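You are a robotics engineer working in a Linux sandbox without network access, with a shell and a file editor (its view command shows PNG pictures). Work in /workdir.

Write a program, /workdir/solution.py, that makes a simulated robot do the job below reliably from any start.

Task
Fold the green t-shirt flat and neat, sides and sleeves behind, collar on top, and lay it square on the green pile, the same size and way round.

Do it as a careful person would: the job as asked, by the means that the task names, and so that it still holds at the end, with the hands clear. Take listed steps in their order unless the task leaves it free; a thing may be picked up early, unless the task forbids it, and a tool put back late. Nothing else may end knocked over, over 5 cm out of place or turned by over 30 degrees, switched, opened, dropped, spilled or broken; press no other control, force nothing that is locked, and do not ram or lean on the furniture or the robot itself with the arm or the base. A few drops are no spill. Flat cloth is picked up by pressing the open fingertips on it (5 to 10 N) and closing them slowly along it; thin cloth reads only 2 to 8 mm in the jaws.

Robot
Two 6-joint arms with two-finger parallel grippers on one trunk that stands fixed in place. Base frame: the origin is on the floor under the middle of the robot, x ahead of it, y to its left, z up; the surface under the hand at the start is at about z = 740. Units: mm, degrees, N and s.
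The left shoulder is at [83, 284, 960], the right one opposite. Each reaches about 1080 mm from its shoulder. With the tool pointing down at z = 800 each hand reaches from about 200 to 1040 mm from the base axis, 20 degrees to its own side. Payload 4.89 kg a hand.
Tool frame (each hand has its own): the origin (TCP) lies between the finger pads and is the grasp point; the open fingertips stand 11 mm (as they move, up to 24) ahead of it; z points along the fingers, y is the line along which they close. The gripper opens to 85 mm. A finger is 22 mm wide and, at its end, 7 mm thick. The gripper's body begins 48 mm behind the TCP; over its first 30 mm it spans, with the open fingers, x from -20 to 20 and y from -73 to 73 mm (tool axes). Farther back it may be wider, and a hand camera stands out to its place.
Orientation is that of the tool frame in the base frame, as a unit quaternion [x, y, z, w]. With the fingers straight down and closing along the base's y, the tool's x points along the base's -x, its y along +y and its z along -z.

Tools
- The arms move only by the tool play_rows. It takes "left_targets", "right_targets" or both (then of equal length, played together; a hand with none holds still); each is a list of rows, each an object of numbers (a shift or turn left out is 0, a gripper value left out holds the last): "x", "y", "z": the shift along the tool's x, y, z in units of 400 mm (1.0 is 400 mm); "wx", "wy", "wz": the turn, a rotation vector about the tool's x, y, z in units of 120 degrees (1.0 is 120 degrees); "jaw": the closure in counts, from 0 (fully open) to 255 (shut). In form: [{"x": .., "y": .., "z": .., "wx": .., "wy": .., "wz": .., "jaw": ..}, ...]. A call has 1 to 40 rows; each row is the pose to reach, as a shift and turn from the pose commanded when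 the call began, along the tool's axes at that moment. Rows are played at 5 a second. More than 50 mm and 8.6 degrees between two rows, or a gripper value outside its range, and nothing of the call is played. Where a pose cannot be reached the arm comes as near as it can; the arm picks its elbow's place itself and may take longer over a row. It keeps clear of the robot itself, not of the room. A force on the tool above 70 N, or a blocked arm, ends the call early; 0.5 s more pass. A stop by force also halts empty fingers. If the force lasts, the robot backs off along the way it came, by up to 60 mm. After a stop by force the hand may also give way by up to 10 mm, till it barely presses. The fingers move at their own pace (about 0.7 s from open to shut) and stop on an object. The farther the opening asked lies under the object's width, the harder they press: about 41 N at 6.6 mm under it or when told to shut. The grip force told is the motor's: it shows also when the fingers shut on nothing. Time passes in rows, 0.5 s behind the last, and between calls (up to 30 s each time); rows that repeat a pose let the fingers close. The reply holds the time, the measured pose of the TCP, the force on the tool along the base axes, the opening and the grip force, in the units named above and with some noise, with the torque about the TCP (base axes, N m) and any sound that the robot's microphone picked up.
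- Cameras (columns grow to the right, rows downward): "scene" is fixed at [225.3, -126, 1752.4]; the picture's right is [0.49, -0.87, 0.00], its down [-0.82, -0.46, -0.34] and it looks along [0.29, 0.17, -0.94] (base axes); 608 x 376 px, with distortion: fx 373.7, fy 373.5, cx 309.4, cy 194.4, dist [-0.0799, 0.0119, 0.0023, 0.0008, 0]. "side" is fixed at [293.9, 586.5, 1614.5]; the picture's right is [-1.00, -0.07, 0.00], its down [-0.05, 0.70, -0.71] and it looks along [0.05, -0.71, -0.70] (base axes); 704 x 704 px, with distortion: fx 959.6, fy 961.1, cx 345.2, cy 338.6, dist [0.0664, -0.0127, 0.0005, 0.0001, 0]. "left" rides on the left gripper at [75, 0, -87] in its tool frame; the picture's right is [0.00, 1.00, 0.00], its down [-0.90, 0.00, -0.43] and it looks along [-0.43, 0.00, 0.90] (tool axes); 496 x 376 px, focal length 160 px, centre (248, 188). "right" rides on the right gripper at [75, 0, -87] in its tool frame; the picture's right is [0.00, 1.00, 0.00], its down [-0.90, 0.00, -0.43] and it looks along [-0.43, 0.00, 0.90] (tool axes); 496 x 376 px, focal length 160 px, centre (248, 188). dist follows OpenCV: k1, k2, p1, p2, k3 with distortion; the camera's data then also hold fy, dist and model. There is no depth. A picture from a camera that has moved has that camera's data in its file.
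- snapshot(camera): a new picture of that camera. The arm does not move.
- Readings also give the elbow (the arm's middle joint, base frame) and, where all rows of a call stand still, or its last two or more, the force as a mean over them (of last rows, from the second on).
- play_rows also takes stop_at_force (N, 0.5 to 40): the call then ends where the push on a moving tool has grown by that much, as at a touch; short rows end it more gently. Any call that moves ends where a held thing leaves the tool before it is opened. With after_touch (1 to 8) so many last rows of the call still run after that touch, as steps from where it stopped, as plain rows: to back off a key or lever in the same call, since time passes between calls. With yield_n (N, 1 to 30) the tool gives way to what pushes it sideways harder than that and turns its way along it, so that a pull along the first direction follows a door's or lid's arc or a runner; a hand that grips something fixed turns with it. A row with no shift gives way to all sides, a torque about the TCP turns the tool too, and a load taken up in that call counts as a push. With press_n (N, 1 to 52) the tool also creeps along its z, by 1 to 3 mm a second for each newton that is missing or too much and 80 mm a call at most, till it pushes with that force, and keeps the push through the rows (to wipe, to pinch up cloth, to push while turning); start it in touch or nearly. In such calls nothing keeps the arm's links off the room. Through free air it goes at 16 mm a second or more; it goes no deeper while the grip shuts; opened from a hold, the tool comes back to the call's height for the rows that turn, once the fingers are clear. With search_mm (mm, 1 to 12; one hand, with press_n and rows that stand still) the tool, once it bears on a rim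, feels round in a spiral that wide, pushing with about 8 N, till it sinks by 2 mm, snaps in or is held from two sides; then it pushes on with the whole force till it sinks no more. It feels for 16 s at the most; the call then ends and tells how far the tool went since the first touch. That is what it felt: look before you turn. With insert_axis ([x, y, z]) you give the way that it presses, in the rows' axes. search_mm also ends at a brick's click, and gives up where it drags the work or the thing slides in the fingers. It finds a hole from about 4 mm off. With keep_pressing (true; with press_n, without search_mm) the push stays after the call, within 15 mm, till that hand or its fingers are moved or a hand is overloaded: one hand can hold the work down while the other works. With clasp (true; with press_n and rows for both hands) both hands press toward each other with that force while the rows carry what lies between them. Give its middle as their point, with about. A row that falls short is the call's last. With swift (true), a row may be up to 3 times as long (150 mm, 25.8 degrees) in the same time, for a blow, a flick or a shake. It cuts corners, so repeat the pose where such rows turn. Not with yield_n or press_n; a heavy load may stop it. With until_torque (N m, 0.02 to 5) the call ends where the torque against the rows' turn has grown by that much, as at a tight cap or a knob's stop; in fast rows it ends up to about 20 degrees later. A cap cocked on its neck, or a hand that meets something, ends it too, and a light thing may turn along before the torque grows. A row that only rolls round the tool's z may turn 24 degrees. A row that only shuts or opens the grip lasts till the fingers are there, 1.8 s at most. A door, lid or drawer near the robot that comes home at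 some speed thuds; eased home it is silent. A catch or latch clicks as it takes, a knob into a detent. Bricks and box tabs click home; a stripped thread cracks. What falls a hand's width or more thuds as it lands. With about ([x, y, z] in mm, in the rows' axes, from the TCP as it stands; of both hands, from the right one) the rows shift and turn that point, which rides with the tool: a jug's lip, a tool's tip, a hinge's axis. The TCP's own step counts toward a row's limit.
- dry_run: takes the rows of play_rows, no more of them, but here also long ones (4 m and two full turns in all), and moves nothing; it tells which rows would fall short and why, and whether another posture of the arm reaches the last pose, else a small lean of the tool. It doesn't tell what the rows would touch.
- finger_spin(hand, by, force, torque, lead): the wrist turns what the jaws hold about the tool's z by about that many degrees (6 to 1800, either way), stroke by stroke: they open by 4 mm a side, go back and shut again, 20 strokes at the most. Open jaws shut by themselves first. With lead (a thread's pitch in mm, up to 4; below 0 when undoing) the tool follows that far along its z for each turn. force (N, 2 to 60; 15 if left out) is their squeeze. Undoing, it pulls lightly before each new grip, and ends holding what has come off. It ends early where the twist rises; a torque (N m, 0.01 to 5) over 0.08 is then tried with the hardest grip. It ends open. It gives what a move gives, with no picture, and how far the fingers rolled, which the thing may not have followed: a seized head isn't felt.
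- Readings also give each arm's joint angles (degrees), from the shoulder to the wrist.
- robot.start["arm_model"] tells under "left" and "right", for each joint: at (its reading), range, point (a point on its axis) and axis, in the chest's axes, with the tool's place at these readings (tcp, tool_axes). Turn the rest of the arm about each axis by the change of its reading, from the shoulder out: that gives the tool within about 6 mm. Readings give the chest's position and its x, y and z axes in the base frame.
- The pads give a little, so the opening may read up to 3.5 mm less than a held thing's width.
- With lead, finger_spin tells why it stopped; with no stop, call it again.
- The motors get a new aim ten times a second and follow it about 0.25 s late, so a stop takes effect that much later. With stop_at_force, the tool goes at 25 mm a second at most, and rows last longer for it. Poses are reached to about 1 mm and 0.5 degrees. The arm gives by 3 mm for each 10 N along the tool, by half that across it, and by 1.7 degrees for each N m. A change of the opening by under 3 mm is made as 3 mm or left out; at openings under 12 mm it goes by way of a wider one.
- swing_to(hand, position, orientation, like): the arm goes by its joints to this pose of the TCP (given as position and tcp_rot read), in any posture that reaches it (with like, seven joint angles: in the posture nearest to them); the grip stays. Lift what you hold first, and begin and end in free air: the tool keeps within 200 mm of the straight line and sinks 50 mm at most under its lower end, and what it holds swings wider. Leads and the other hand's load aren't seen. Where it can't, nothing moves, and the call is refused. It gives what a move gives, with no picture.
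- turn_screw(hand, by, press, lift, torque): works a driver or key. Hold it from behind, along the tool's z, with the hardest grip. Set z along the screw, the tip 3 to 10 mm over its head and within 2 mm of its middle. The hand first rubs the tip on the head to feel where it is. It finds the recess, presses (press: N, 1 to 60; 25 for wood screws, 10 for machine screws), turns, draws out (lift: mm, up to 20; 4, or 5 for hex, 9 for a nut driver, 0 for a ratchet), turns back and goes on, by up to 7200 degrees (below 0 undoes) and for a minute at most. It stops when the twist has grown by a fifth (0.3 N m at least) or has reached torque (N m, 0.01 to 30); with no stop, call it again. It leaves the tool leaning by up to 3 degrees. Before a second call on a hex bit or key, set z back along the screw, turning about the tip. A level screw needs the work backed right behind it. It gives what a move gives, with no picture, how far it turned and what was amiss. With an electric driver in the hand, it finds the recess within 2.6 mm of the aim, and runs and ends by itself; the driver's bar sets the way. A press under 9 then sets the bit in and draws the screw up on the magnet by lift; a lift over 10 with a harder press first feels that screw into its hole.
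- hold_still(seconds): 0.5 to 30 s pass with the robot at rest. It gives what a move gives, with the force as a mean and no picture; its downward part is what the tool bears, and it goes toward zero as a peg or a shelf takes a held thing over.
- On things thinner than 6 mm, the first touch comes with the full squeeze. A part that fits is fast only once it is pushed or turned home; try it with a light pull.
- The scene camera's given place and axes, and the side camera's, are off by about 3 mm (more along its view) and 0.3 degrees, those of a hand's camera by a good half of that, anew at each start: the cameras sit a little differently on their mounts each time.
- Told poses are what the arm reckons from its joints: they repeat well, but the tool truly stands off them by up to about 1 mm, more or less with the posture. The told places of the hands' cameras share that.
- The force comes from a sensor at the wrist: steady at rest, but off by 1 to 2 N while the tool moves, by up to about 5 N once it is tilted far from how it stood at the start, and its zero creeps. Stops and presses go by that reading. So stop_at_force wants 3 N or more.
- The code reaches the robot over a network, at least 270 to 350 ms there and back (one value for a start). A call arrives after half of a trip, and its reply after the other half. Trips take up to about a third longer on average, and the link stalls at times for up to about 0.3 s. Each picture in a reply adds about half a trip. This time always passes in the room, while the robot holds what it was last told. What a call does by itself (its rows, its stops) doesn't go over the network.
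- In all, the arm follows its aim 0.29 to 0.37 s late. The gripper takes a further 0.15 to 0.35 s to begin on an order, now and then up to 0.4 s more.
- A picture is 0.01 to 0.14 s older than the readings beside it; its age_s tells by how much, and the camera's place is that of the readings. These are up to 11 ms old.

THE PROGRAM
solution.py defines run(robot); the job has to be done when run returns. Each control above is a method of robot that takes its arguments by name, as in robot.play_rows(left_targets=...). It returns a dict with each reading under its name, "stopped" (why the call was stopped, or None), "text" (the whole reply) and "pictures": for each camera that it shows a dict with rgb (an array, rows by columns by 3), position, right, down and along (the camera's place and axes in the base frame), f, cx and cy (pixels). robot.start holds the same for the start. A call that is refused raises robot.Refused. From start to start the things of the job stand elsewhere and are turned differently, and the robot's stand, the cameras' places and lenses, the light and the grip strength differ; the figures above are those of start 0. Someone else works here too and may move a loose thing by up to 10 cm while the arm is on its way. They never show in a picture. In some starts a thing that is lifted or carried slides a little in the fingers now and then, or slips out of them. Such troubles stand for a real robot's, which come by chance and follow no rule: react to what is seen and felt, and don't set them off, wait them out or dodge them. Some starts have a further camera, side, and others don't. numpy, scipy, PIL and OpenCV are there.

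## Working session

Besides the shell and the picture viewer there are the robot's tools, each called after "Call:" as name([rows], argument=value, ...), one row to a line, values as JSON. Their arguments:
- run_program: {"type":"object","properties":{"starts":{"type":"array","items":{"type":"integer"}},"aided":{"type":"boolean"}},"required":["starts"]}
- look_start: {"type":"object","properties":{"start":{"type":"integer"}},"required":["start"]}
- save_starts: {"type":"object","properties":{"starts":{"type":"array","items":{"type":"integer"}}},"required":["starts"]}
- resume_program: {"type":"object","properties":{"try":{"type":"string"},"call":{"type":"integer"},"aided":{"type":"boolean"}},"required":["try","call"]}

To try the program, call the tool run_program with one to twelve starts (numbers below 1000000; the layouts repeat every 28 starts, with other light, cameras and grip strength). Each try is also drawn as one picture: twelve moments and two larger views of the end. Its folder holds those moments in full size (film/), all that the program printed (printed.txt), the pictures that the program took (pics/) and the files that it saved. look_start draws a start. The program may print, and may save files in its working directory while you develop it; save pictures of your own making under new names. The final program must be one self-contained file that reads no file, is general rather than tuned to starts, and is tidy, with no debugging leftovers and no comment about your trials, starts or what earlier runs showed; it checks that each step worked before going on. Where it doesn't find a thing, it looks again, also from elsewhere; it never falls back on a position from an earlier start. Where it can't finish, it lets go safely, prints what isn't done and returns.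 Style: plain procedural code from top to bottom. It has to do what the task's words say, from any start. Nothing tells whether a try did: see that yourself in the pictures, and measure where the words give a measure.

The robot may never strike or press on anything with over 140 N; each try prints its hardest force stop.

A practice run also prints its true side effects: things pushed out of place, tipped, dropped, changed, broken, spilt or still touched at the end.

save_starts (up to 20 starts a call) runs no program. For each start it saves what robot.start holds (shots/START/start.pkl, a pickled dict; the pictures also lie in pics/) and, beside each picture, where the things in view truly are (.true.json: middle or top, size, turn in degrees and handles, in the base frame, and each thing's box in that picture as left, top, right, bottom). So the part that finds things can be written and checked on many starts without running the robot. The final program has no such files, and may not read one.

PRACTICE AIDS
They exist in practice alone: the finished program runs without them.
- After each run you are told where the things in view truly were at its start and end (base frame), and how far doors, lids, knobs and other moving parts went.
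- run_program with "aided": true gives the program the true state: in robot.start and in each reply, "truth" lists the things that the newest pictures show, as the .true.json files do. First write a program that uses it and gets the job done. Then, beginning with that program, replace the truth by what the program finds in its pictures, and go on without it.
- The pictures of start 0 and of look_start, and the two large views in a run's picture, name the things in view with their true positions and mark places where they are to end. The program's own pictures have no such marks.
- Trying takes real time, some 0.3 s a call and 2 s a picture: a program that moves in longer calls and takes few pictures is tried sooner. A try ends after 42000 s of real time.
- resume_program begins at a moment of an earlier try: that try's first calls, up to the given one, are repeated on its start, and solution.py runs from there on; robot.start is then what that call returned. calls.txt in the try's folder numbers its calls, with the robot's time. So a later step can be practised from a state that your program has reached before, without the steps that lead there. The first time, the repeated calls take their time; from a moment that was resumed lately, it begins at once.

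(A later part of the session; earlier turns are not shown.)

```bash
cd /workdir; sed -n 1,420p core.py
```

```text
"""Spread a crumpled t-shirt, fold it, and lay it square on the pile of folded ones.

Lengths are in mm and angles in degrees, in the robot's base frame.
"""
import itertools

import cv2
import numpy as np
from scipy.ndimage import binary_fill_holes, gaussian_filter1d, label
from scipy.spatial.transform import Rotation, Slerp

HANDS = ("left", "right")
SIDE = {"left": 1, "right": -1}
TABLE = 740.0                      # height of the table's top
TIP = 24.0                         # the shut fingertips stand this far ahead of the TCP
HEM, LENGTH = 350.0, 475.0         # rough width and length of the spread shirt
STATIONS = np.arange(45, 400, 50)  # distances from the hem at which the shirt's sides are checked
BITE = 7.0                         # an edge is pinched this much deeper than a tip
WOOD = np.array([155.0, 128.0, 92.0])  # the table's colour, to which each camera is balanced
UP = np.array([0.0, 0.0, 1.0])
DOWN = Rotation.from_quat([0, 1, 0, 0])

state = {}
VAR = {}


# ---------------------------------------------------------------- geometry

def xy(x, y):
    return np.array([x, y], float)


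def at(point, z):
    return np.array([point[0], point[1], z], float)


def norm(v):
    return np.linalg.norm(v, axis=-1)


def unit(v):
    return v / np.maximum(norm(v), 1e-9)[..., None]


def wrap(angle):
    return (angle + 180) % 360 - 180


def bearing(v):
    return np.degrees(np.arctan2(v[..., 1], v[..., 0]))


def toward(angle):
    return xy(np.cos(np.radians(angle)), np.sin(np.radians(angle)))


def left_of(v):
    return xy(-v[1], v[0])


# ---------------------------------------------------------------- a model of the arms

# Each link is a row of six beads: post, upper arm, elbow, forearm, two wrist links, gripper, knuckles, fingers, camera.
RADII = np.repeat([68, 76, 66, 46, 44, 44, 44, 24, 18, 24], 6)
# The robot keeps a hand farther from the other arm's thick links than from the rest of it.
SHY = np.outer(np.arange(60) < 18, np.arange(60) >= 36)
SPACING = (RADII[:, None] + RADII + 20 * (SHY | SHY.T)).astype(np.float32)
# Ways to hold the tool, as (turn, direction of lean, lean). In the level ones both fingertips touch the table.
FREE = np.array([(turn, way, lean) for turn in (0, -30, 30, -60, 60) for lean in (0, 7, 14, 22, 30, 40, 50, 62, 76, 90)
                 for way in (range(-180, 180, 45) if lean else [0])], float)
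LEVEL = np.array([(turn, 0, lean) for turn in range(-75, 76, 15) for lean in range(-52, 53, 4)], float)


def heading(hand, p):
    """The direction of the arm's plane when its wrist is over p."""
    dx, dy = p[..., 0] - 60, p[..., 1] - 420 * SIDE[hand]
    return np.degrees(np.arctan2(dy, dx) + SIDE[hand] * np.arcsin(134 / np.maximum(np.hypot(dx, dy), 140)))


def arm(hand, p, rot):
    """For tool poses: beads along the links, the room left to limits and furniture, and the last joint's angle."""
    p = np.atleast_2d(p)
    x, y, z = rot.as_matrix().reshape(-1, 3, 3).transpose(2, 0, 1)
    wrist2 = p - 242 * z
    a = np.radians(heading(hand, wrist2))
    out = np.stack([np.cos(a), np.sin(a), 0 * a], -1)
    across = np.cross(UP, out)
    inward = -SIDE[hand] * across
    link = unit(np.cross(z, across))
    wrist1 = wrist2 - 100 * link
    base = np.array([60, 420 * SIDE[hand], 960]) + 0 * p
    radius, rise = ((wrist1 - base) * out).sum(1), wrist1[:, 2] - 960
    reach = np.hypot(radius, rise)
    c = np.clip(reach, 60, 816)
    a = np.arctan2(rise, radius) + np.arccos(np.clip((425 ** 2 + c * c - 392 ** 2) / (850 * c), -1, 1))
    elbow = base + 425 * (np.cos(a)[:, None] * out + np.sin(a)[:, None] * UP)
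    fore = base + radius[:, None] * out + rise[:, None] * UP
    links = [(base - 170 * UP, base + 20 * UP), (base + 138 * inward, elbow + 138 * inward),
             (elbow + 150 * inward, elbow), (elbow, fore), (fore - 15 * inward, wrist1), (wrist1 - 20 * link, wrist2),
             (wrist2 - 20 * z, p - 75 * z), (p - 55 * z - 45 * y, p - 55 * z + 45 * y), (p - 55 * z, p + 15 * z),
             (p - 100 * z, p - 90 * z + 78 * x)]
    beads = np.stack([s + (e - s) * t for s, e in links for t in np.linspace(0, 1, 6)], 1)
    roll = np.degrees(np.arctan2((x * np.cross(z, link)).sum(1), -(x * link).sum(1)))
    itself = (norm(beads[:, 24:, None] - beads[:, None, :12]) - RADII[24:, None] - RADII[:12]).min((1, 2))
    trunk = (np.maximum(beads[:, 24:, 0] - 175, beads[:, 24:, 2] - 805) - RADII[24:]).min(1)
    wall = (state["table"]["far"] - beads[..., 0] - RADII).min(1)
    height = beads[..., 2] - RADII - TABLE
    room = np.min([798 - reach, radius - 170, (168 - abs(roll)) * 3, itself - 10, trunk - 15, wall - 20,
                   height[:, 12:42].min(1) - 15, height[:, -1] - 8, (norm(np.cross(z, across)) - 0.35) * 200], 0)
    return beads, room, roll


def roll_of(hand, pose):
    return arm(hand, *pose)[2][0]


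def gap(left, right):
    """The least distance between the two arms, from their beads."""
    a, b = left.astype(np.float32), right.astype(np.float32)
    square = (a * a).sum(-1)[..., :, None] + (b * b).sum(-1)[..., None, :] - 2 * a @ np.swapaxes(b, -1, -2)
    return (np.sqrt(np.maximum(square, 0)) - SPACING).min((-1, -2))


def stances(hand, tip, yaw, level=False):
    """Tool poses with the fingertips at tip that close along about yaw + 90, and what each of them costs."""
    plane = heading(hand, tip)
    turn, way, lean = (LEVEL if level else FREE).T
    yaw = plane + np.clip(yaw - plane, -165, 165) + turn
    way = yaw if level else plane + way
    rot = Rotation.from_euler("ZYZ", np.c_[way, -lean, yaw - way], degrees=True) * DOWN
    z = rot.apply(UP)
    p = tip - TIP * z + np.outer(11 * norm(z[:, :2]), UP)
    beads, room, _ = arm(hand, p, rot)
    cost = abs(turn) / 12 + abs(lean) / 8 + np.maximum(-room, 0) + 100 * (abs(yaw - plane) > 166)
    best = np.argsort(cost + 4 * level)[:180]
    return dict(p=p[best], rot=rot[best], z=z[best], beads=beads[best], turn=turn[best],
                cost=cost[best] * (3 if level else 1))


def cheapest_path(steps, other):
    """One stance for each step, changing smoothly and clear of the other arm's beads. Returns their numbers and the cost."""
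    total, trail = 0, []
    for i, step in enumerate(steps):
        if i:
            last = steps[i - 1]
            both = total + 16 * (1 - step["z"] @ last["z"].T) + abs(step["turn"][:, None] - last["turn"]) / 20
            trail.append(both.argmin(1))
            total = both.min(1)
        total = total + step["cost"] + (np.maximum(32 - gap(step["beads"], other[i]), 0) / 2 if other else 0)
    picks = [total.argmin()]
    for back in trail[::-1]:
        picks.append(back[picks[-1]])
    return picks[::-1], total.min()


def plan(ways, holding=()):
    """Tool poses for ways of (fingertip point, closing direction). A way begins with a pinch unless the hand is holding.

    Returns for each hand the poses that lead to each point of its way, and the least room that the arms have there.
    There are no poses where the arms would meet.
    """
    lengths = np.max([norm(np.diff([w[0] for w in way], axis=0)) for way in ways.values()], 0)
    counts = np.r_[1, np.maximum(np.ceil(lengths / 90), 1)].astype(int)
    times = np.cumsum(np.repeat(1 / counts, counts)) - 1
    choices = []
    for hand, way in ways.items():
        dense = np.stack([np.interp(times, range(len(way)), c) for c in np.array([[*p, a - 90] for p, a in way]).T], -1)
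        points, yaws = dense[:, :3], dense[:, 3]
        rolls = yaws - heading(hand, points)
        halves = sorted(range(-5, 6), key=lambda k: abs(rolls + 180 * k).max())[:2]
        if hand in holding:
            halves = [round((roll_of(hand, state["pose"][hand]) - rolls[0]) / 180)]
        choices.append([])
        for k in halves:
            first = stances(hand, points[0], yaws[0] + 180 * k, hand not in holding)
            turn = 0 if hand in holding else first["turn"][0]
            twist = abs(rolls + 180 * k + turn)
            if not choices[-1] or twist.max() < 195:
                steps = [stances(hand, p, a + 180 * k + turn) for p, a in zip(points[1:], yaws[1:])]
                choices[-1].append(([dict(first, turn=first["turn"] - turn)] + steps, np.maximum(twist - 165, 0).sum() / 8 + twist.mean() / 100))
    best = None
    for combination in itertools.product(*choices):
        steps, picks, costs, other = {hand: c[0] for hand, c in zip(ways, combination)}, {}, {}, None
        for hand in list(ways) * len(ways):
            picks[hand], costs[hand] = cheapest_path(steps[hand], other)
            other = [step["beads"][i] for step, i in zip(steps[hand], picks[hand])]
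        total = sum(costs.values()) + sum(c[1] for c in combination)
        if best is None or total < best[0]:
            best = total, {hand: [(step["p"][i], step["rot"][i]) for step, i in zip(steps[hand], picks[hand])] for hand in ways}
    poses = {hand: [raised(hand, pose, 0) for pose in way] for hand, way in best[1].items()}
    between = clearance(poses)[1]
    if between < -10:
        return None, -np.inf
    legs = {hand: [way[end - count:end] for count, end in zip(counts, np.cumsum(counts))] for hand, way in poses.items()}
    return legs, min(clearance(best[1])[0], between)


def clearance(ways):
    """The least room that the arms have along their poses: to their limits, and to each other. Below 0 they get stuck."""
    arms = [arm(hand, np.array([q[0] for q in way]), Rotation.concatenate([q[1] for q in way])) for hand, way in ways.items()]
    return min(a[1].min() for a in arms) + 18, gap(arms[0][0], arms[1][0]).min() - 8 if len(arms) == 2 else np.inf


def raised(hand, pose, rise):
    """The pose that much higher, and as much nearer to the shoulder as the arm then needs."""
    back = at(-toward(heading(hand, pose[0])), 0)
    places = pose[0] + rise * UP + np.outer(np.arange(0, 0.8 * rise + 60, 6), back)
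    room = arm(hand, places, Rotation.concatenate([pose[1]] * len(places)))[1]
    return places[np.argmax(np.minimum(room, -8) - np.arange(len(places)))], pose[1]


def rest_pose(hand):
    return np.array([470.0, 470.0 * SIDE[hand], 1080.0]), DOWN


def viewpoint(hand, point, height, yaw):
    """A tool pose from which the hand's camera looks down on the point from that height."""
    place, ray = state["camera"][hand]
    plane = heading(hand, point)
    turn, way, lean = FREE.T
    rot = Rotation.from_euler("ZYZ", np.c_[plane + way, -lean, yaw + turn - plane - way], degrees=True) * DOWN
    rot = rot * Rotation.align_vectors([UP], [ray])[0]
    p = point - rot.apply(place + height * ray)
    i = np.argmin(abs(turn) / 30 + lean / 8 + np.maximum(-arm(hand, p, rot)[1], 0))
    return p[i], rot[i]


# ---------------------------------------------------------------- moving

def measured(hand):
    reading = state["reading"]
    return np.array(reading[hand + "_position"], float), Rotation.from_quat(reading[hand + "_tcp_rot"])


def fingertips(hand):
    p, rot = state["pose"][hand]
    return p + TIP * rot.apply(UP)


def holds(hand):
    return 0.8 < state["reading"][hand + "_opening"] < 22


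def shifted(pose, shift):
    return pose[0] + shift, pose[1]


def play(tracks, openings=None, **options):
    """Play a pose a row for each hand. Returns whether the rows ran to their end."""
    def row(origin, pose, opening):
        shift = origin[1].inv().apply(pose[0] - origin[0]) / 400
        turn = (origin[1].inv() * pose[1]).as_rotvec(degrees=True) / 120
        values = dict(zip(("x", "y", "z", "wx", "wy", "wz"), map(float, [*shift, *turn])))
        if opening is not None:
            values["jaw"] = float(np.interp(opening, [0, 14, 29.5, 49.2, 72.4, 85], [255, 200, 160, 107, 40, 0]))
        return values

    count = max(map(len, tracks.values()))
    openings = np.broadcast_to(openings, count)
    for start in range(0, count, 40):
        part = slice(start, start + 40)
        rows = {hand + "_targets": [row(state["pose"][hand], *step) for step in zip(track[part], openings[part])]
                for hand, track in tracks.items()}
        state["reading"] = state["robot"].play_rows(**rows, **options)
        arrived = not state["reading"]["stopped"]
        for hand, track in tracks.items():
            (p, rot), (aim, aimed) = measured(hand), track[part][-1]
            force = np.array(state["reading"][hand + "_ft_force"])
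            loaded = norm(force) > 4
            off = np.degrees((rot.inv() * aimed).magnitude())
            state["pose"][hand] = p - 0.3 * force * loaded, rot if off > (3 if loaded else 0.7) else aimed
            arrived = arrived and (norm(p - aim) < 12 or "press_n" in options)
        if not arrived:
            return False
    return True


def unwound(hand, start, end):
    """Poses from start to end such that the last joint does not pass its stop."""
    a, b = roll_of(hand, start), roll_of(hand, end)
    def spin(angle):
        return Rotation.from_euler("z", angle, degrees=True)
    lean = Slerp([0, 1], Rotation.concatenate([start[1] * spin(a), end[1] * spin(b)]))
    steps = np.linspace(0, 1, int(abs(b - a) // 50) + 2)[1:]
    return [(start[0] + (end[0] - start[0]) * t, lean(t) * spin(-a - (b - a) * t)) for t in steps]


def paced(ways, step):
    """Rows of at most that length through the poses of each hand, which the hands pass together."""
    keys = {}
    for hand, way in ways.items():
        times, poses = [0.0], [state["pose"][hand]]
        for i, pose in enumerate(way):
            more = unwound(hand, poses[-1], pose)
            poses += more
            times += list(i + np.arange(1, len(more) + 1) / len(more))
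        keys[hand] = times, np.array([q[0] for q in poses]), Slerp(times, Rotation.concatenate([q[1] for q in poses]))

    def sample(hand, t):
        times, points, turns = keys[hand]
        return np.stack([np.interp(t, times, c) for c in points.T], -1), turns(t)

    times = np.unique(np.round(np.concatenate([k[0] for k in keys.values()]), 9))
    rows = np.full(len(times) - 1, 1e-3)
    for hand in ways:
        p, rot = sample(hand, times)
        turned = np.degrees((rot[:-1].inv() * rot[1:]).magnitude())
        rows = np.max([rows, norm(np.diff(p, axis=0)) / step, turned / (8.2 * max(step / 48, 1))], 0)
    rows = np.r_[0, np.cumsum(rows)]
    for count in itertools.count(1):
        ramp = np.arange(1, count + 1)
        speed = np.minimum(1, np.minimum(ramp, ramp[::-1]) / 2.5)
        if speed.sum() >= rows[-1]:
            break
    times = np.interp(np.cumsum(speed) / speed.sum() * rows[-1], rows, times)
    return {hand: list(zip(*sample(hand, times))) for hand in ways}


def move(ways, step=48, opening=None, **options):
    tracks = paced(ways, step)
    if step > 50:
        tracks = {hand: track + track[-1:] for hand, track in tracks.items()}
        options["swift"] = True
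    return play(tracks, opening, **options)


def travel(goals, opening=None):
    """Bring empty hands to poses, high over the cloth, and one after the other where they would meet."""
    def high(hand, pose):
        return raised(hand, pose, max(0, TABLE + 170 - pose[0][2]))

    over, rest = {hand: high(hand, goals[hand]) for hand in goals}, {hand: rest_pose(hand) for hand in goals}
    for attempt in range(3):
        stay = {hand: high(hand, state["pose"][hand]) for hand in goals}
        routes = [[]] + [[wait | {lead: over[lead]}] for wait in (stay, rest) for lead in goals] if attempt == 0 else []
        routes += [[rest]] + [[stay | {first: rest[first]}, rest, rest | {lead: over[lead]}] for first in goals for lead in goals]
        best = None
        for route in routes:
            ways = {hand: [poses[hand] for poses in [stay, *route, over, goals]] for hand in goals}
            tracks = {hand: [state["pose"][hand]] for hand in HANDS} | paced(ways, 60)
            room, between = clearance({hand: track[2:] or track[-1:] for hand, track in tracks.items()})
            score = min(room, between, 12)
            if between > -10 and (best is None or score > best[0] + 3):
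                best = score, ways
            if score == 12:
                break
        if best and move(best[1], 80 if attempt == 0 else 40, opening):
            return True
    return False


def let_go(hands=HANDS):
    play({hand: [state["pose"][hand]] for hand in hands}, 30)


def set_down():
    """Let go of what the hands still hold. What they hold high up is first lowered onto the table, away from the pile."""
    close = norm(fingertips("left") - fingertips("right")) < 450
    hands = [hand for hand in HANDS if holds(hand) or close]
    if any(holds(hand) and fingertips(hand)[2] > TABLE + 120 for hand in hands):
        tips = np.array([fingertips(hand) for hand in hands])
        aside = at(work_place() + xy(-50, 170) - tips[:, :2].mean(0), 0)
        for shift in (aside, min(0, TABLE + 110 - tips[:, 2].min()) * UP):
            move({hand: [raised(hand, shifted(state["pose"][hand], shift), 0)] for hand in hands})
    let_go()


def pinch(poses, view=None, inward=None, opening=45, force=7):
    """Press the open fingertips on the cloth and shut them, at the first pose of each hand.

    Given the way into the cloth, only the outer fingers move: they push its edge against the inner ones.
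    Where the cloth no longer seems to lie as in the view, this is put off once, for a new look.
    """
    starts, sweeps = {}, {}
    for hand, way in poses.items():
        across = way[0][0][1].apply([0, 1, 0])
        sweeps[hand] = across * (0 if inward is None else np.sign(across[:2] @ inward) * (opening / 2 - 1.5))
        starts[hand] = shifted(way[0][0], -sweeps[hand])
    if not travel({hand: raised(hand, starts[hand], 55) for hand in poses}, opening):
        return False
    state["doubt"] = view is not None and not state["doubt"] and not still_there(view, next(iter(poses)))
    if state["doubt"]:
        return False
    move({hand: [starts[hand]] for hand in poses}, 25, stop_at_force=20)
    if inward is None:
        play({hand: [state["pose"][hand]] for hand in poses}, 0, press_n=force)
    else:
        shut = np.array([0.25, 0.5, 0.75, 1, 1, 1, 1])
        play({hand: [shifted(state["pose"][hand], sweeps[hand] * t) for t in np.r_[0, shut[:-1]]] for hand in poses},
             opening * (1 - shut), press_n=force)
    if all(holds(hand) for hand in poses):
        return True
    let_go(poses)
    return False


def carry(poses, start=1, end=None, step=48):
    """Move hands that hold cloth through their poses. Returns whether they got there and still hold it."""
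    ways = {hand: sum(way[start:end], []) for hand, way in poses.items()}
    for pace in (step, 20):
        if move(ways, pace):
            break
        off = sum(norm([q[0] for q in way] - state["pose"][hand][0]) for hand, way in ways.items())
        ways = {hand: way[min(np.argmin(off) + 1, len(way) - 1):] for hand, way in ways.items()}
    return all(holds(hand) and norm(state["pose"][hand][0] - way[-1][0]) < 45 for hand, way in ways.items())


# ---------------------------------------------------------------- seeing

PIXEL = 2.0
GRID = np.stack(np.meshgrid(1400 - PIXEL * np.arange(660), 950 - PIXEL * np.arange(1000), indexing="ij"), -1).astype(np.float32)


def to_pixels(points):
    return (GRID[0, 0] - points)[..., ::-1] / PIXEL


def project(picture, points):
    """Columns and rows at which the picture shows the points."""
    d = points - np.asarray(picture["position"], np.float32)
```

```bash
cd /workdir; sed -n 420,790p core.py
```

```text
    d = points - np.asarray(picture["position"], np.float32)
    x, y, z = [d @ np.asarray(picture[axis], np.float32) for axis in ("right", "down", "along")]
    x, y = x / np.maximum(z, 1e-3), y / np.maximum(z, 1e-3)
    if "dist" in picture:
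        k1, k2, p1, p2, k3 = map(float, picture["dist"])
        r2 = np.minimum(x * x + y * y, 2)
        k = 1 + r2 * (k1 + r2 * (k2 + r2 * k3))
        x, y = x * k + 2 * p1 * x * y + p2 * (r2 + 2 * x * x), y * k + p1 * (r2 + 2 * y * y) + 2 * p2 * x * y
    return picture["cx"] + picture["f"] * x, picture["cy"] + picture.get("fy", picture["f"]) * y


def look(hand, picture=None):
    """A picture from the hand's camera, cut off above the fingers. Notes where the camera sits on the hand."""
    picture = dict(picture or state["robot"].snapshot(camera=hand)["pictures"][hand], name=hand)
    p, rot = measured(hand)
    rows = int(project(picture, p + rot.apply([14, 0, 27]))[1])
    picture["whole"], picture["rgb"] = picture["rgb"], picture["rgb"][:rows]
    middle = np.tan(np.arctan((np.array([0, rows]) - picture["cy"]) / picture["f"]).mean())
    ray = unit(picture["along"] + middle * np.array(picture["down"]))
    state["camera"][hand] = rot.inv().apply(picture["position"] - p), rot.inv().apply(ray)
    return picture


def sample(picture, points):
    """The picture's colours at a grid of points, and where it shows them."""
    cols, rows = [np.clip(c, -9, 9999).astype(np.float32) for c in project(picture, points)]
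    height, width = picture["rgb"].shape[:2]
    seen = (cols > 1) & (cols < width - 2) & (rows > 1) & (rows < height - 2)
    return cv2.remap(picture["rgb"].astype(np.float32), cols, rows, cv2.INTER_CUBIC), seen


def woodlike(image):
    r, g, b = np.moveaxis(image, -1, 0)
    return (r > 0.97 * g) & (r > 1.3 * b) & (g > 1.1 * b) & (r > 45)


def on_table(margin=6):
    t, x, y = state["table"], GRID[..., 0], GRID[..., 1]
    return (x > t["near"] + margin) & (x < t["far"] - margin) & (y < t["left"] - margin) & (y > t["right"] + margin)


def overhead(pictures, z=TABLE + 4):
    """The pictures drawn onto the level plane at height z, with masks of what they show there."""
    points = np.dstack([GRID, np.full(GRID.shape[:2], z, np.float32)])
    image, best = np.zeros_like(points), np.full(GRID.shape[:2], np.inf)
    for picture in pictures:
        colours, seen = sample(picture, points)
        wood = colours[seen & on_table() & woodlike(colours)]
        if len(wood) > 5000:
            state["balance"][picture["name"]] = WOOD / np.median(wood, 0)
        d = points - np.asarray(picture["position"], np.float32)
        cost = norm(d) / picture["f"] + 3 * norm(d[..., :2]) / abs(d[..., 2])
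        take = seen & (cost < best)
        image[take], best[take] = colours[take] * state["balance"].get(picture["name"], 1), cost[take]
    r, g, b = np.moveaxis(cv2.GaussianBlur(image, (0, 0), 0.7), -1, 0)
    green = (r < 0.97 * g) & (g > 1.15 * b) & (g > 20)
    flame = (r > 2.6 * b) & (r > 1.2 * g) & (r > 110)
    white = (b > 0.8 * r) & (b > 140) & on_table()
    cloth = cv2.morphologyEx((green | flame | white).astype(np.uint8), cv2.MORPH_CLOSE, disc(5)) > 0
    return dict(image=image, seen=np.isfinite(best), green=green, flame=flame, white=white, wood=woodlike(image), z=z,
                cloth=binary_fill_holes(cloth & on_table(-8)), eyes=[np.array(p["position"]) for p in pictures])


def disc(radius):
    size = 2 * round(radius / PIXEL) + 1
    return cv2.getStructuringElement(cv2.MORPH_ELLIPSE, (size, size))


def blobs(mask, radius=3, least=4000):
    """The parts of a mask that a disc fits into, the largest first."""
    mask = cv2.morphologyEx(mask.astype(np.uint8), cv2.MORPH_OPEN, disc(radius))
    _, labels, stats, _ = cv2.connectedComponentsWithStats(mask, connectivity=4)
    return [labels == i for i in np.argsort(-stats[:, 4]) if i and stats[i, 4] * PIXEL ** 2 > least]


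def outline(mask):
    """Points every 2 mm round a blob, with the blob on their left."""
    contour = max(cv2.findContours(mask.astype(np.uint8), cv2.RETR_EXTERNAL, cv2.CHAIN_APPROX_NONE)[0], key=len)[:, 0]
    points = gaussian_filter1d(GRID[contour[:, 1], contour[:, 0]].astype(float), 1.5, axis=0, mode="wrap")
    if cv2.contourArea(points.astype(np.float32), oriented=True) < 0:
        points = points[::-1]
    run = np.r_[0, np.cumsum(norm(np.diff(points, axis=0)))]
    points = np.stack([np.interp(np.arange(0, run[-1], 2), run, c) for c in points.T], -1)
    ahead = unit(np.roll(points, -2, 0) - np.roll(points, 2, 0))
    return points + ahead[:, ::-1] * [1, -1] * PIXEL / 2


def survey(centre, height, z):
    """Look down on the table round the centre with both hands."""
    travel({hand: viewpoint(hand, at(centre + xy(0, SIDE[hand] * 0.45 * height), z), height, 90 * SIDE[hand]) for hand in HANDS})
    return overhead([look(hand) for hand in HANDS], z)


def still_there(view, hand):
    """Whether the cloth under the hand lies as it did in the view."""
    picture = look(hand)
    now = overhead([dict(picture, rgb=picture["whole"])], view["z"])
    near = (norm(GRID - fingertips(hand)[:2]) < 70) & now["seen"] & view["seen"]
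    gone = now["wood"] & ~now["cloth"] & (cv2.erode(view["cloth"].astype(np.uint8), disc(14)) > 0)
    come = now["green"] & (cv2.dilate(view["cloth"].astype(np.uint8), disc(35)) == 0)
    return (near & (gone | come)).sum() * PIXEL ** 2 < 500


def scan(x, lengthwise):
    """Look over the table from high up, along its length or across it."""
    travel({hand: viewpoint(hand, at((x, 280 * SIDE[hand]), TABLE), 620, 0 if lengthwise else 90 * SIDE[hand]) for hand in HANDS})
    return [look(hand) for hand in HANDS]


def table_extent(pictures, axis, band):
    """From where to where the table reaches along an axis, judged within a band of the other one. Else None."""
    view = overhead(pictures, TABLE)
    counted = view["seen"] & (GRID[..., 1 - axis] > band[0]) & (GRID[..., 1 - axis] < band[1])
    share = ((view["green"] | view["wood"]) & counted).sum(1 - axis) / (counted.sum(1 - axis) + 1)
    labels, count = label(share > 0.7)
    if count == 0:
        return None
    along = (GRID[:, 0, 0], GRID[0, :, 1])[axis][labels == 1 + np.argmax(np.bincount(labels)[1:])]
    return float(along.min()), float(along.max())


def find_table(x):
    """Note where the table's edges are, with a first look at that distance. Returns a view of the table, or None."""
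    table = state["table"] = dict(near=100, far=1400, left=950, right=-1050)
    pictures = scan(x, False)
    depth = table_extent(pictures, 0, (-350, 350))
    if depth is None:
        return None
    table["near"], table["far"] = depth
    pictures += scan(np.mean(depth) - 40, True)
    length = table_extent(pictures, 1, depth)
    if length is None:
        return None
    table["right"], table["left"] = length
    return overhead(pictures, TABLE + 20)


def edge_lines(points, centre, ahead):
    """The median distances of an outline's four sides from a centre: ahead, left, behind, right."""
    distances = []
    for direction in (ahead, left_of(ahead), -ahead, -left_of(ahead)):
        out, along = (points - centre) @ direction, (points - centre) @ left_of(direction)
        distances.append(np.median(out[(out > 0) & (abs(along) < 0.6 * abs(along).max())]))
    return np.array(distances)


def rectangle(points, ahead):
    """The rectangle that an outline follows, turned as nearly as possible toward ahead."""
    centre = (points.min(0) + points.max(0)) / 2
    for _ in range(3):
        slopes = []
        for direction in (left_of(ahead), -left_of(ahead)):
            out, along = (points - centre) @ direction, (points - centre) @ left_of(direction)
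            side = (out > 0) & (abs(along) < 0.65 * abs(along).max())
            slopes.append(np.polyfit(along[side], out[side], 1)[0])
        ahead = toward(bearing(ahead) - np.degrees(np.arctan(np.mean(slopes))))
        front, left, back, right = edge_lines(points, centre, ahead)
        centre = centre + ahead * (front - back) / 2 + left_of(ahead) * (left - right) / 2
    return dict(centre=centre, ahead=ahead, length=front + back, width=left + right)


def logo(view, mask):
    """The middle of the flame within a mask and the direction in which it points, or None."""
    flames = blobs(view["flame"] & mask, 2, 400)
    if not flames:
        return None
    flame = GRID[flames[0]].mean(0)
    bars = blobs(view["white"] & mask & (norm(GRID - flame) < 75), 3, 300)
    return (flame, unit(flame - GRID[bars[0]].mean(0))) if bars else None


def spot_pile(view):
    """The middle of the squarest piece of cloth that shows a logo, or None."""
    best = None
    for part in blobs(view["cloth"], 30, 25000):
        points = outline(part)
        centre, size, _ = cv2.minAreaRect(points.astype(np.float32))
        fill = area(points) / (size[0] * size[1])
        if fill > 0.82 and (view["flame"] & part).any() and (best is None or fill > best[0]):
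            best = fill, np.array(centre)


def top_height(pictures, centre):
    """The height at which two pictures agree on the print round the centre."""
    patch = np.stack(np.meshgrid(np.arange(-60, 61, 2), np.arange(-60, 61, 2)), -1) + centre
    heights, scores = np.arange(TABLE, TABLE + 150), []
    for z in heights:
        points = np.dstack([patch, np.full(patch.shape[:2], z)])
        a, b = [sample(picture, points)[0][..., 0].ravel() for picture in pictures]
        scores.append(np.corrcoef(a, b)[0, 1])
    return heights[np.nanargmax(scores)]


def look_at_pile(centre):
    """Two pictures from the right hand, the second from straight above the centre."""
    pictures = []
    for shift in (xy(0, 170), xy(0, 0)):
        travel({"left": rest_pose("left"), "right": viewpoint("right", at(centre + shift, TABLE + 40), 350, 0)})
        pictures.append(look("right"))
    return pictures


def measure_pile(centre):
    """Look at the pile from close by. Returns its rectangle, with ahead toward the collar, or None."""
    for _ in range(3):
        pictures = look_at_pile(centre)
        view = overhead(pictures[1:], TABLE + 40)
        parts = [part for part in blobs(view["cloth"], 20, 25000) if logo(view, part)]
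        if not parts:
            return None
        part = min(parts, key=lambda part: norm(GRID[part].mean(0) - centre))
        seen_at, flame = GRID[part].mean(0).astype(float), logo(view, part)[0]
        if norm(seen_at - centre) < 35:
            top = top_height(pictures, flame)
            view = overhead(pictures[1:], top - 10)
            part = min(blobs(view["cloth"], 20, 25000), key=lambda part: norm(GRID[part].mean(0) - centre))
            mark = logo(view, part)
            return mark and dict(rectangle(outline(part), mark[1]), top=top + 4, flame=mark[0])
        centre = seen_at
    return None


def find_pile():
    """Note where the table and the pile are. Returns a view of the table, or None."""
    for x in (560, 760, 400):
        view = find_table(x)
        centre = view and spot_pile(view)
        state["pile"] = None if centre is None else measure_pile(centre)
        if state["pile"]:
            return view
    return None


def follow_pile():
    """Measure the pile anew, as it may have been moved. A measure that the shirt spoils is passed over."""
    pile = measure_pile(state["pile"]["centre"])
    if pile and all(abs(pile[key] - state["pile"][key]) < 10 for key in ("length", "width", "top")):
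        state["pile"] = pile


def pile_corners(margin=0):
    pile = state["pile"]
    ahead, left = pile["ahead"] * (pile["length"] / 2 + margin), left_of(pile["ahead"]) * (pile["width"] / 2 + margin)
    return pile["centre"] + np.array([ahead + left, ahead - left, -ahead - left, -ahead + left])


def pile_shadow(view):
    """The part of a view that the pile fills."""
    foot, mask = pile_corners(16), np.zeros(GRID.shape[:2], np.uint8)
    eye = min(view["eyes"], key=lambda eye: norm(eye[:2] - state["pile"]["centre"]))
    top = eye[:2] + (foot - eye[:2]) * (eye[2] - view["z"]) / (eye[2] - state["pile"]["top"])
    cv2.fillConvexPoly(mask, cv2.convexHull(to_pixels(np.r_[foot, top]).astype(np.int32)), 1)
    return mask > 0


def shirt_in(view):
    """The mask of the shirt in a view, or None."""
    parts = blobs(view["cloth"] & ~pile_shadow(view))
    return parts[0] if parts else None


def find_shirt(centre, height=420, z=TABLE + 4):
    """Look for the shirt round the centre, then all over the table. Returns a view with its mask and outline, or None."""
    middle = (state["table"]["near"] + state["table"]["far"]) / 2 - 40
    found = None
    for _ in range(3):
        view = survey(centre, height, z)
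        mask = shirt_in(view)
        if mask is None:
            mask = shirt_in(overhead(scan(middle, False) + scan(middle, True)))
            if mask is None:
                break
        else:
            found = dict(view, shirt=mask, outline=outline(mask))
            if view["seen"][cv2.dilate(mask.astype(np.uint8), disc(8)) > 0].all():
                break
        centre, height = GRID[mask].mean(0).astype(float), 420
    return found


def area(points):
    return cv2.contourArea(points.astype(np.float32))


def lies_open(points):
    return area(points) > 0.76 * HEM * LENGTH


def in_frame(points, origin, ahead):
    """How far the points lie ahead of the origin, and how far to its left."""
    return (points - origin) @ ahead, (points - origin) @ left_of(ahead)


def tip_grip(points, i, inset=14):
    """Where to pinch the tip at point i of an outline, and the direction into the cloth."""
    inward = unit(points[np.arange(i - 22, i + 23) % len(points)].mean(0) - points[i])
    ahead = points[(i + 22) % len(points)] - points[i - 22]
    inward = unit(inward + unit(left_of(ahead)))
    return points[i] + inset * inward, bearing(inward)


def find_hem(points):
    """The hem's corners in an outline, in the order of the outline, or None."""
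    before, after = points - np.roll(points, 25, 0), np.roll(points, -25, 0) - points
    bend = wrap(bearing(after) - bearing(before))
    corners = [i for i in np.flatnonzero(bend > 50) if bend[i] == bend[np.arange(i - 20, i + 21) % len(points)].max()]
    best, slack = None, 1.6 if lies_open(points) else 1
    for i, j in itertools.permutations(corners, 2):
        edge = points[np.arange(i, j if j > i else j + len(points)) % len(points)]
        along, width = unit(points[j] - points[i]), norm(points[j] - points[i])
        bulge = abs((edge - points[i]) @ left_of(along)).max()
        if not 0.75 * HEM < width < 1.1 * HEM or bulge > 25 * slack:
            continue
        sides = [points[(k + way * np.arange(20, 70)) % len(points)] - points[k] for k, way in ((i, -1), (j, 1))]
        slant = max(abs(wrap(bearing(side) - bearing(along) - 90)).max() for side in sides)
        flaw = slant + bulge + abs(width - HEM) / 5
        if slant < 28 * slack and (best is None or flaw < best[0]):
            best = flaw, points[i], points[j]
    return best and best[1:]


def fit_body(points, origin, ahead, width=None):
    """Fit a frame (the hem's middle and the way to the collar) to an outline, with the shirt's measures. Else None.

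    Given the spread shirt's width, the middle line is reckoned from a side that is still unfolded, if there is just one.
    """
    for _ in range(3):
        u, v = in_frame(points, origin, ahead)
        bands = [(u > 60) & (u < 220) & (v * way > 0) for way in (1, -1)] + [(u < 60) & (abs(v) < 70)]
        if not (0.9 * LENGTH < u.max() < 1.1 * LENGTH and all(band.any() for band in bands)):
            return None
        sides = [np.median(v[band]) for band in bands[:2]]
        collar = [points[np.argmax(np.where(abs(v * way - 60) < 45, u, 0))] for way in (1, -1)]
        middle = np.mean(sides)
        if width and abs(middle) > 20 and 0.62 * width < sides[0] - sides[1] < 0.87 * width:
            middle = sides[int(middle < 0)] - np.sign(middle) * width / 2
        waist = origin + ahead * 140 + left_of(ahead) * middle
        origin = origin + ahead * np.median(u[bands[2]])
        ahead = unit(np.mean(collar, 0) - waist)
        origin = waist + ahead * ((origin - waist) @ ahead)
    if not 72 < norm(collar[0] - collar[1]) < 130:
        return None
    return dict(origin=origin, ahead=ahead, length=(np.mean(collar, 0) - origin) @ ahead, width=width or sides[0] - sides[1])


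def side_profile(points, body, way):
    """How far one side of an outline lies from the middle line, at each of the STATIONS."""
    u, v = in_frame(points, body["origin"], body["ahead"])
    return np.array([(way * v)[abs(u - station) < 25].max(initial=0) for station in STATIONS])


def measure_body(points):
    """The frame of a shirt that lies spread flat, or None."""
    hem = find_hem(points)
    body = hem and fit_body(points, (hem[0] + hem[1]) / 2, left_of(unit(hem[1] - hem[0])))
    if not body or body["width"] < 0.92 * HEM or body["length"] < 0.96 * LENGTH:
        return None
    sides = np.array([side_profile(points, body, way) for way in (1, -1)]) - body["width"] / 2
    square = abs((hem[1] - hem[0]) @ body["ahead"]) < 45
    return body if square and abs(sides[:, :4]).max() < 24 and sides[:, 6:].max(1).min() > -10 else None


def measure_packet(points, ahead):
    """The rectangle of a shirt that lies folded to the pile's size, or None."""
    packet, pile = rectangle(points, ahead), state["pile"]
    length, width = np.ptp(in_frame(points, packet["centre"], packet["ahead"]), axis=1)
    fits = abs(length - 10 - pile["length"]) < 22 and abs(width + 12 - pile["width"]) < 25
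    return packet if fits and area(points) > 0.8 * length * width else None
```

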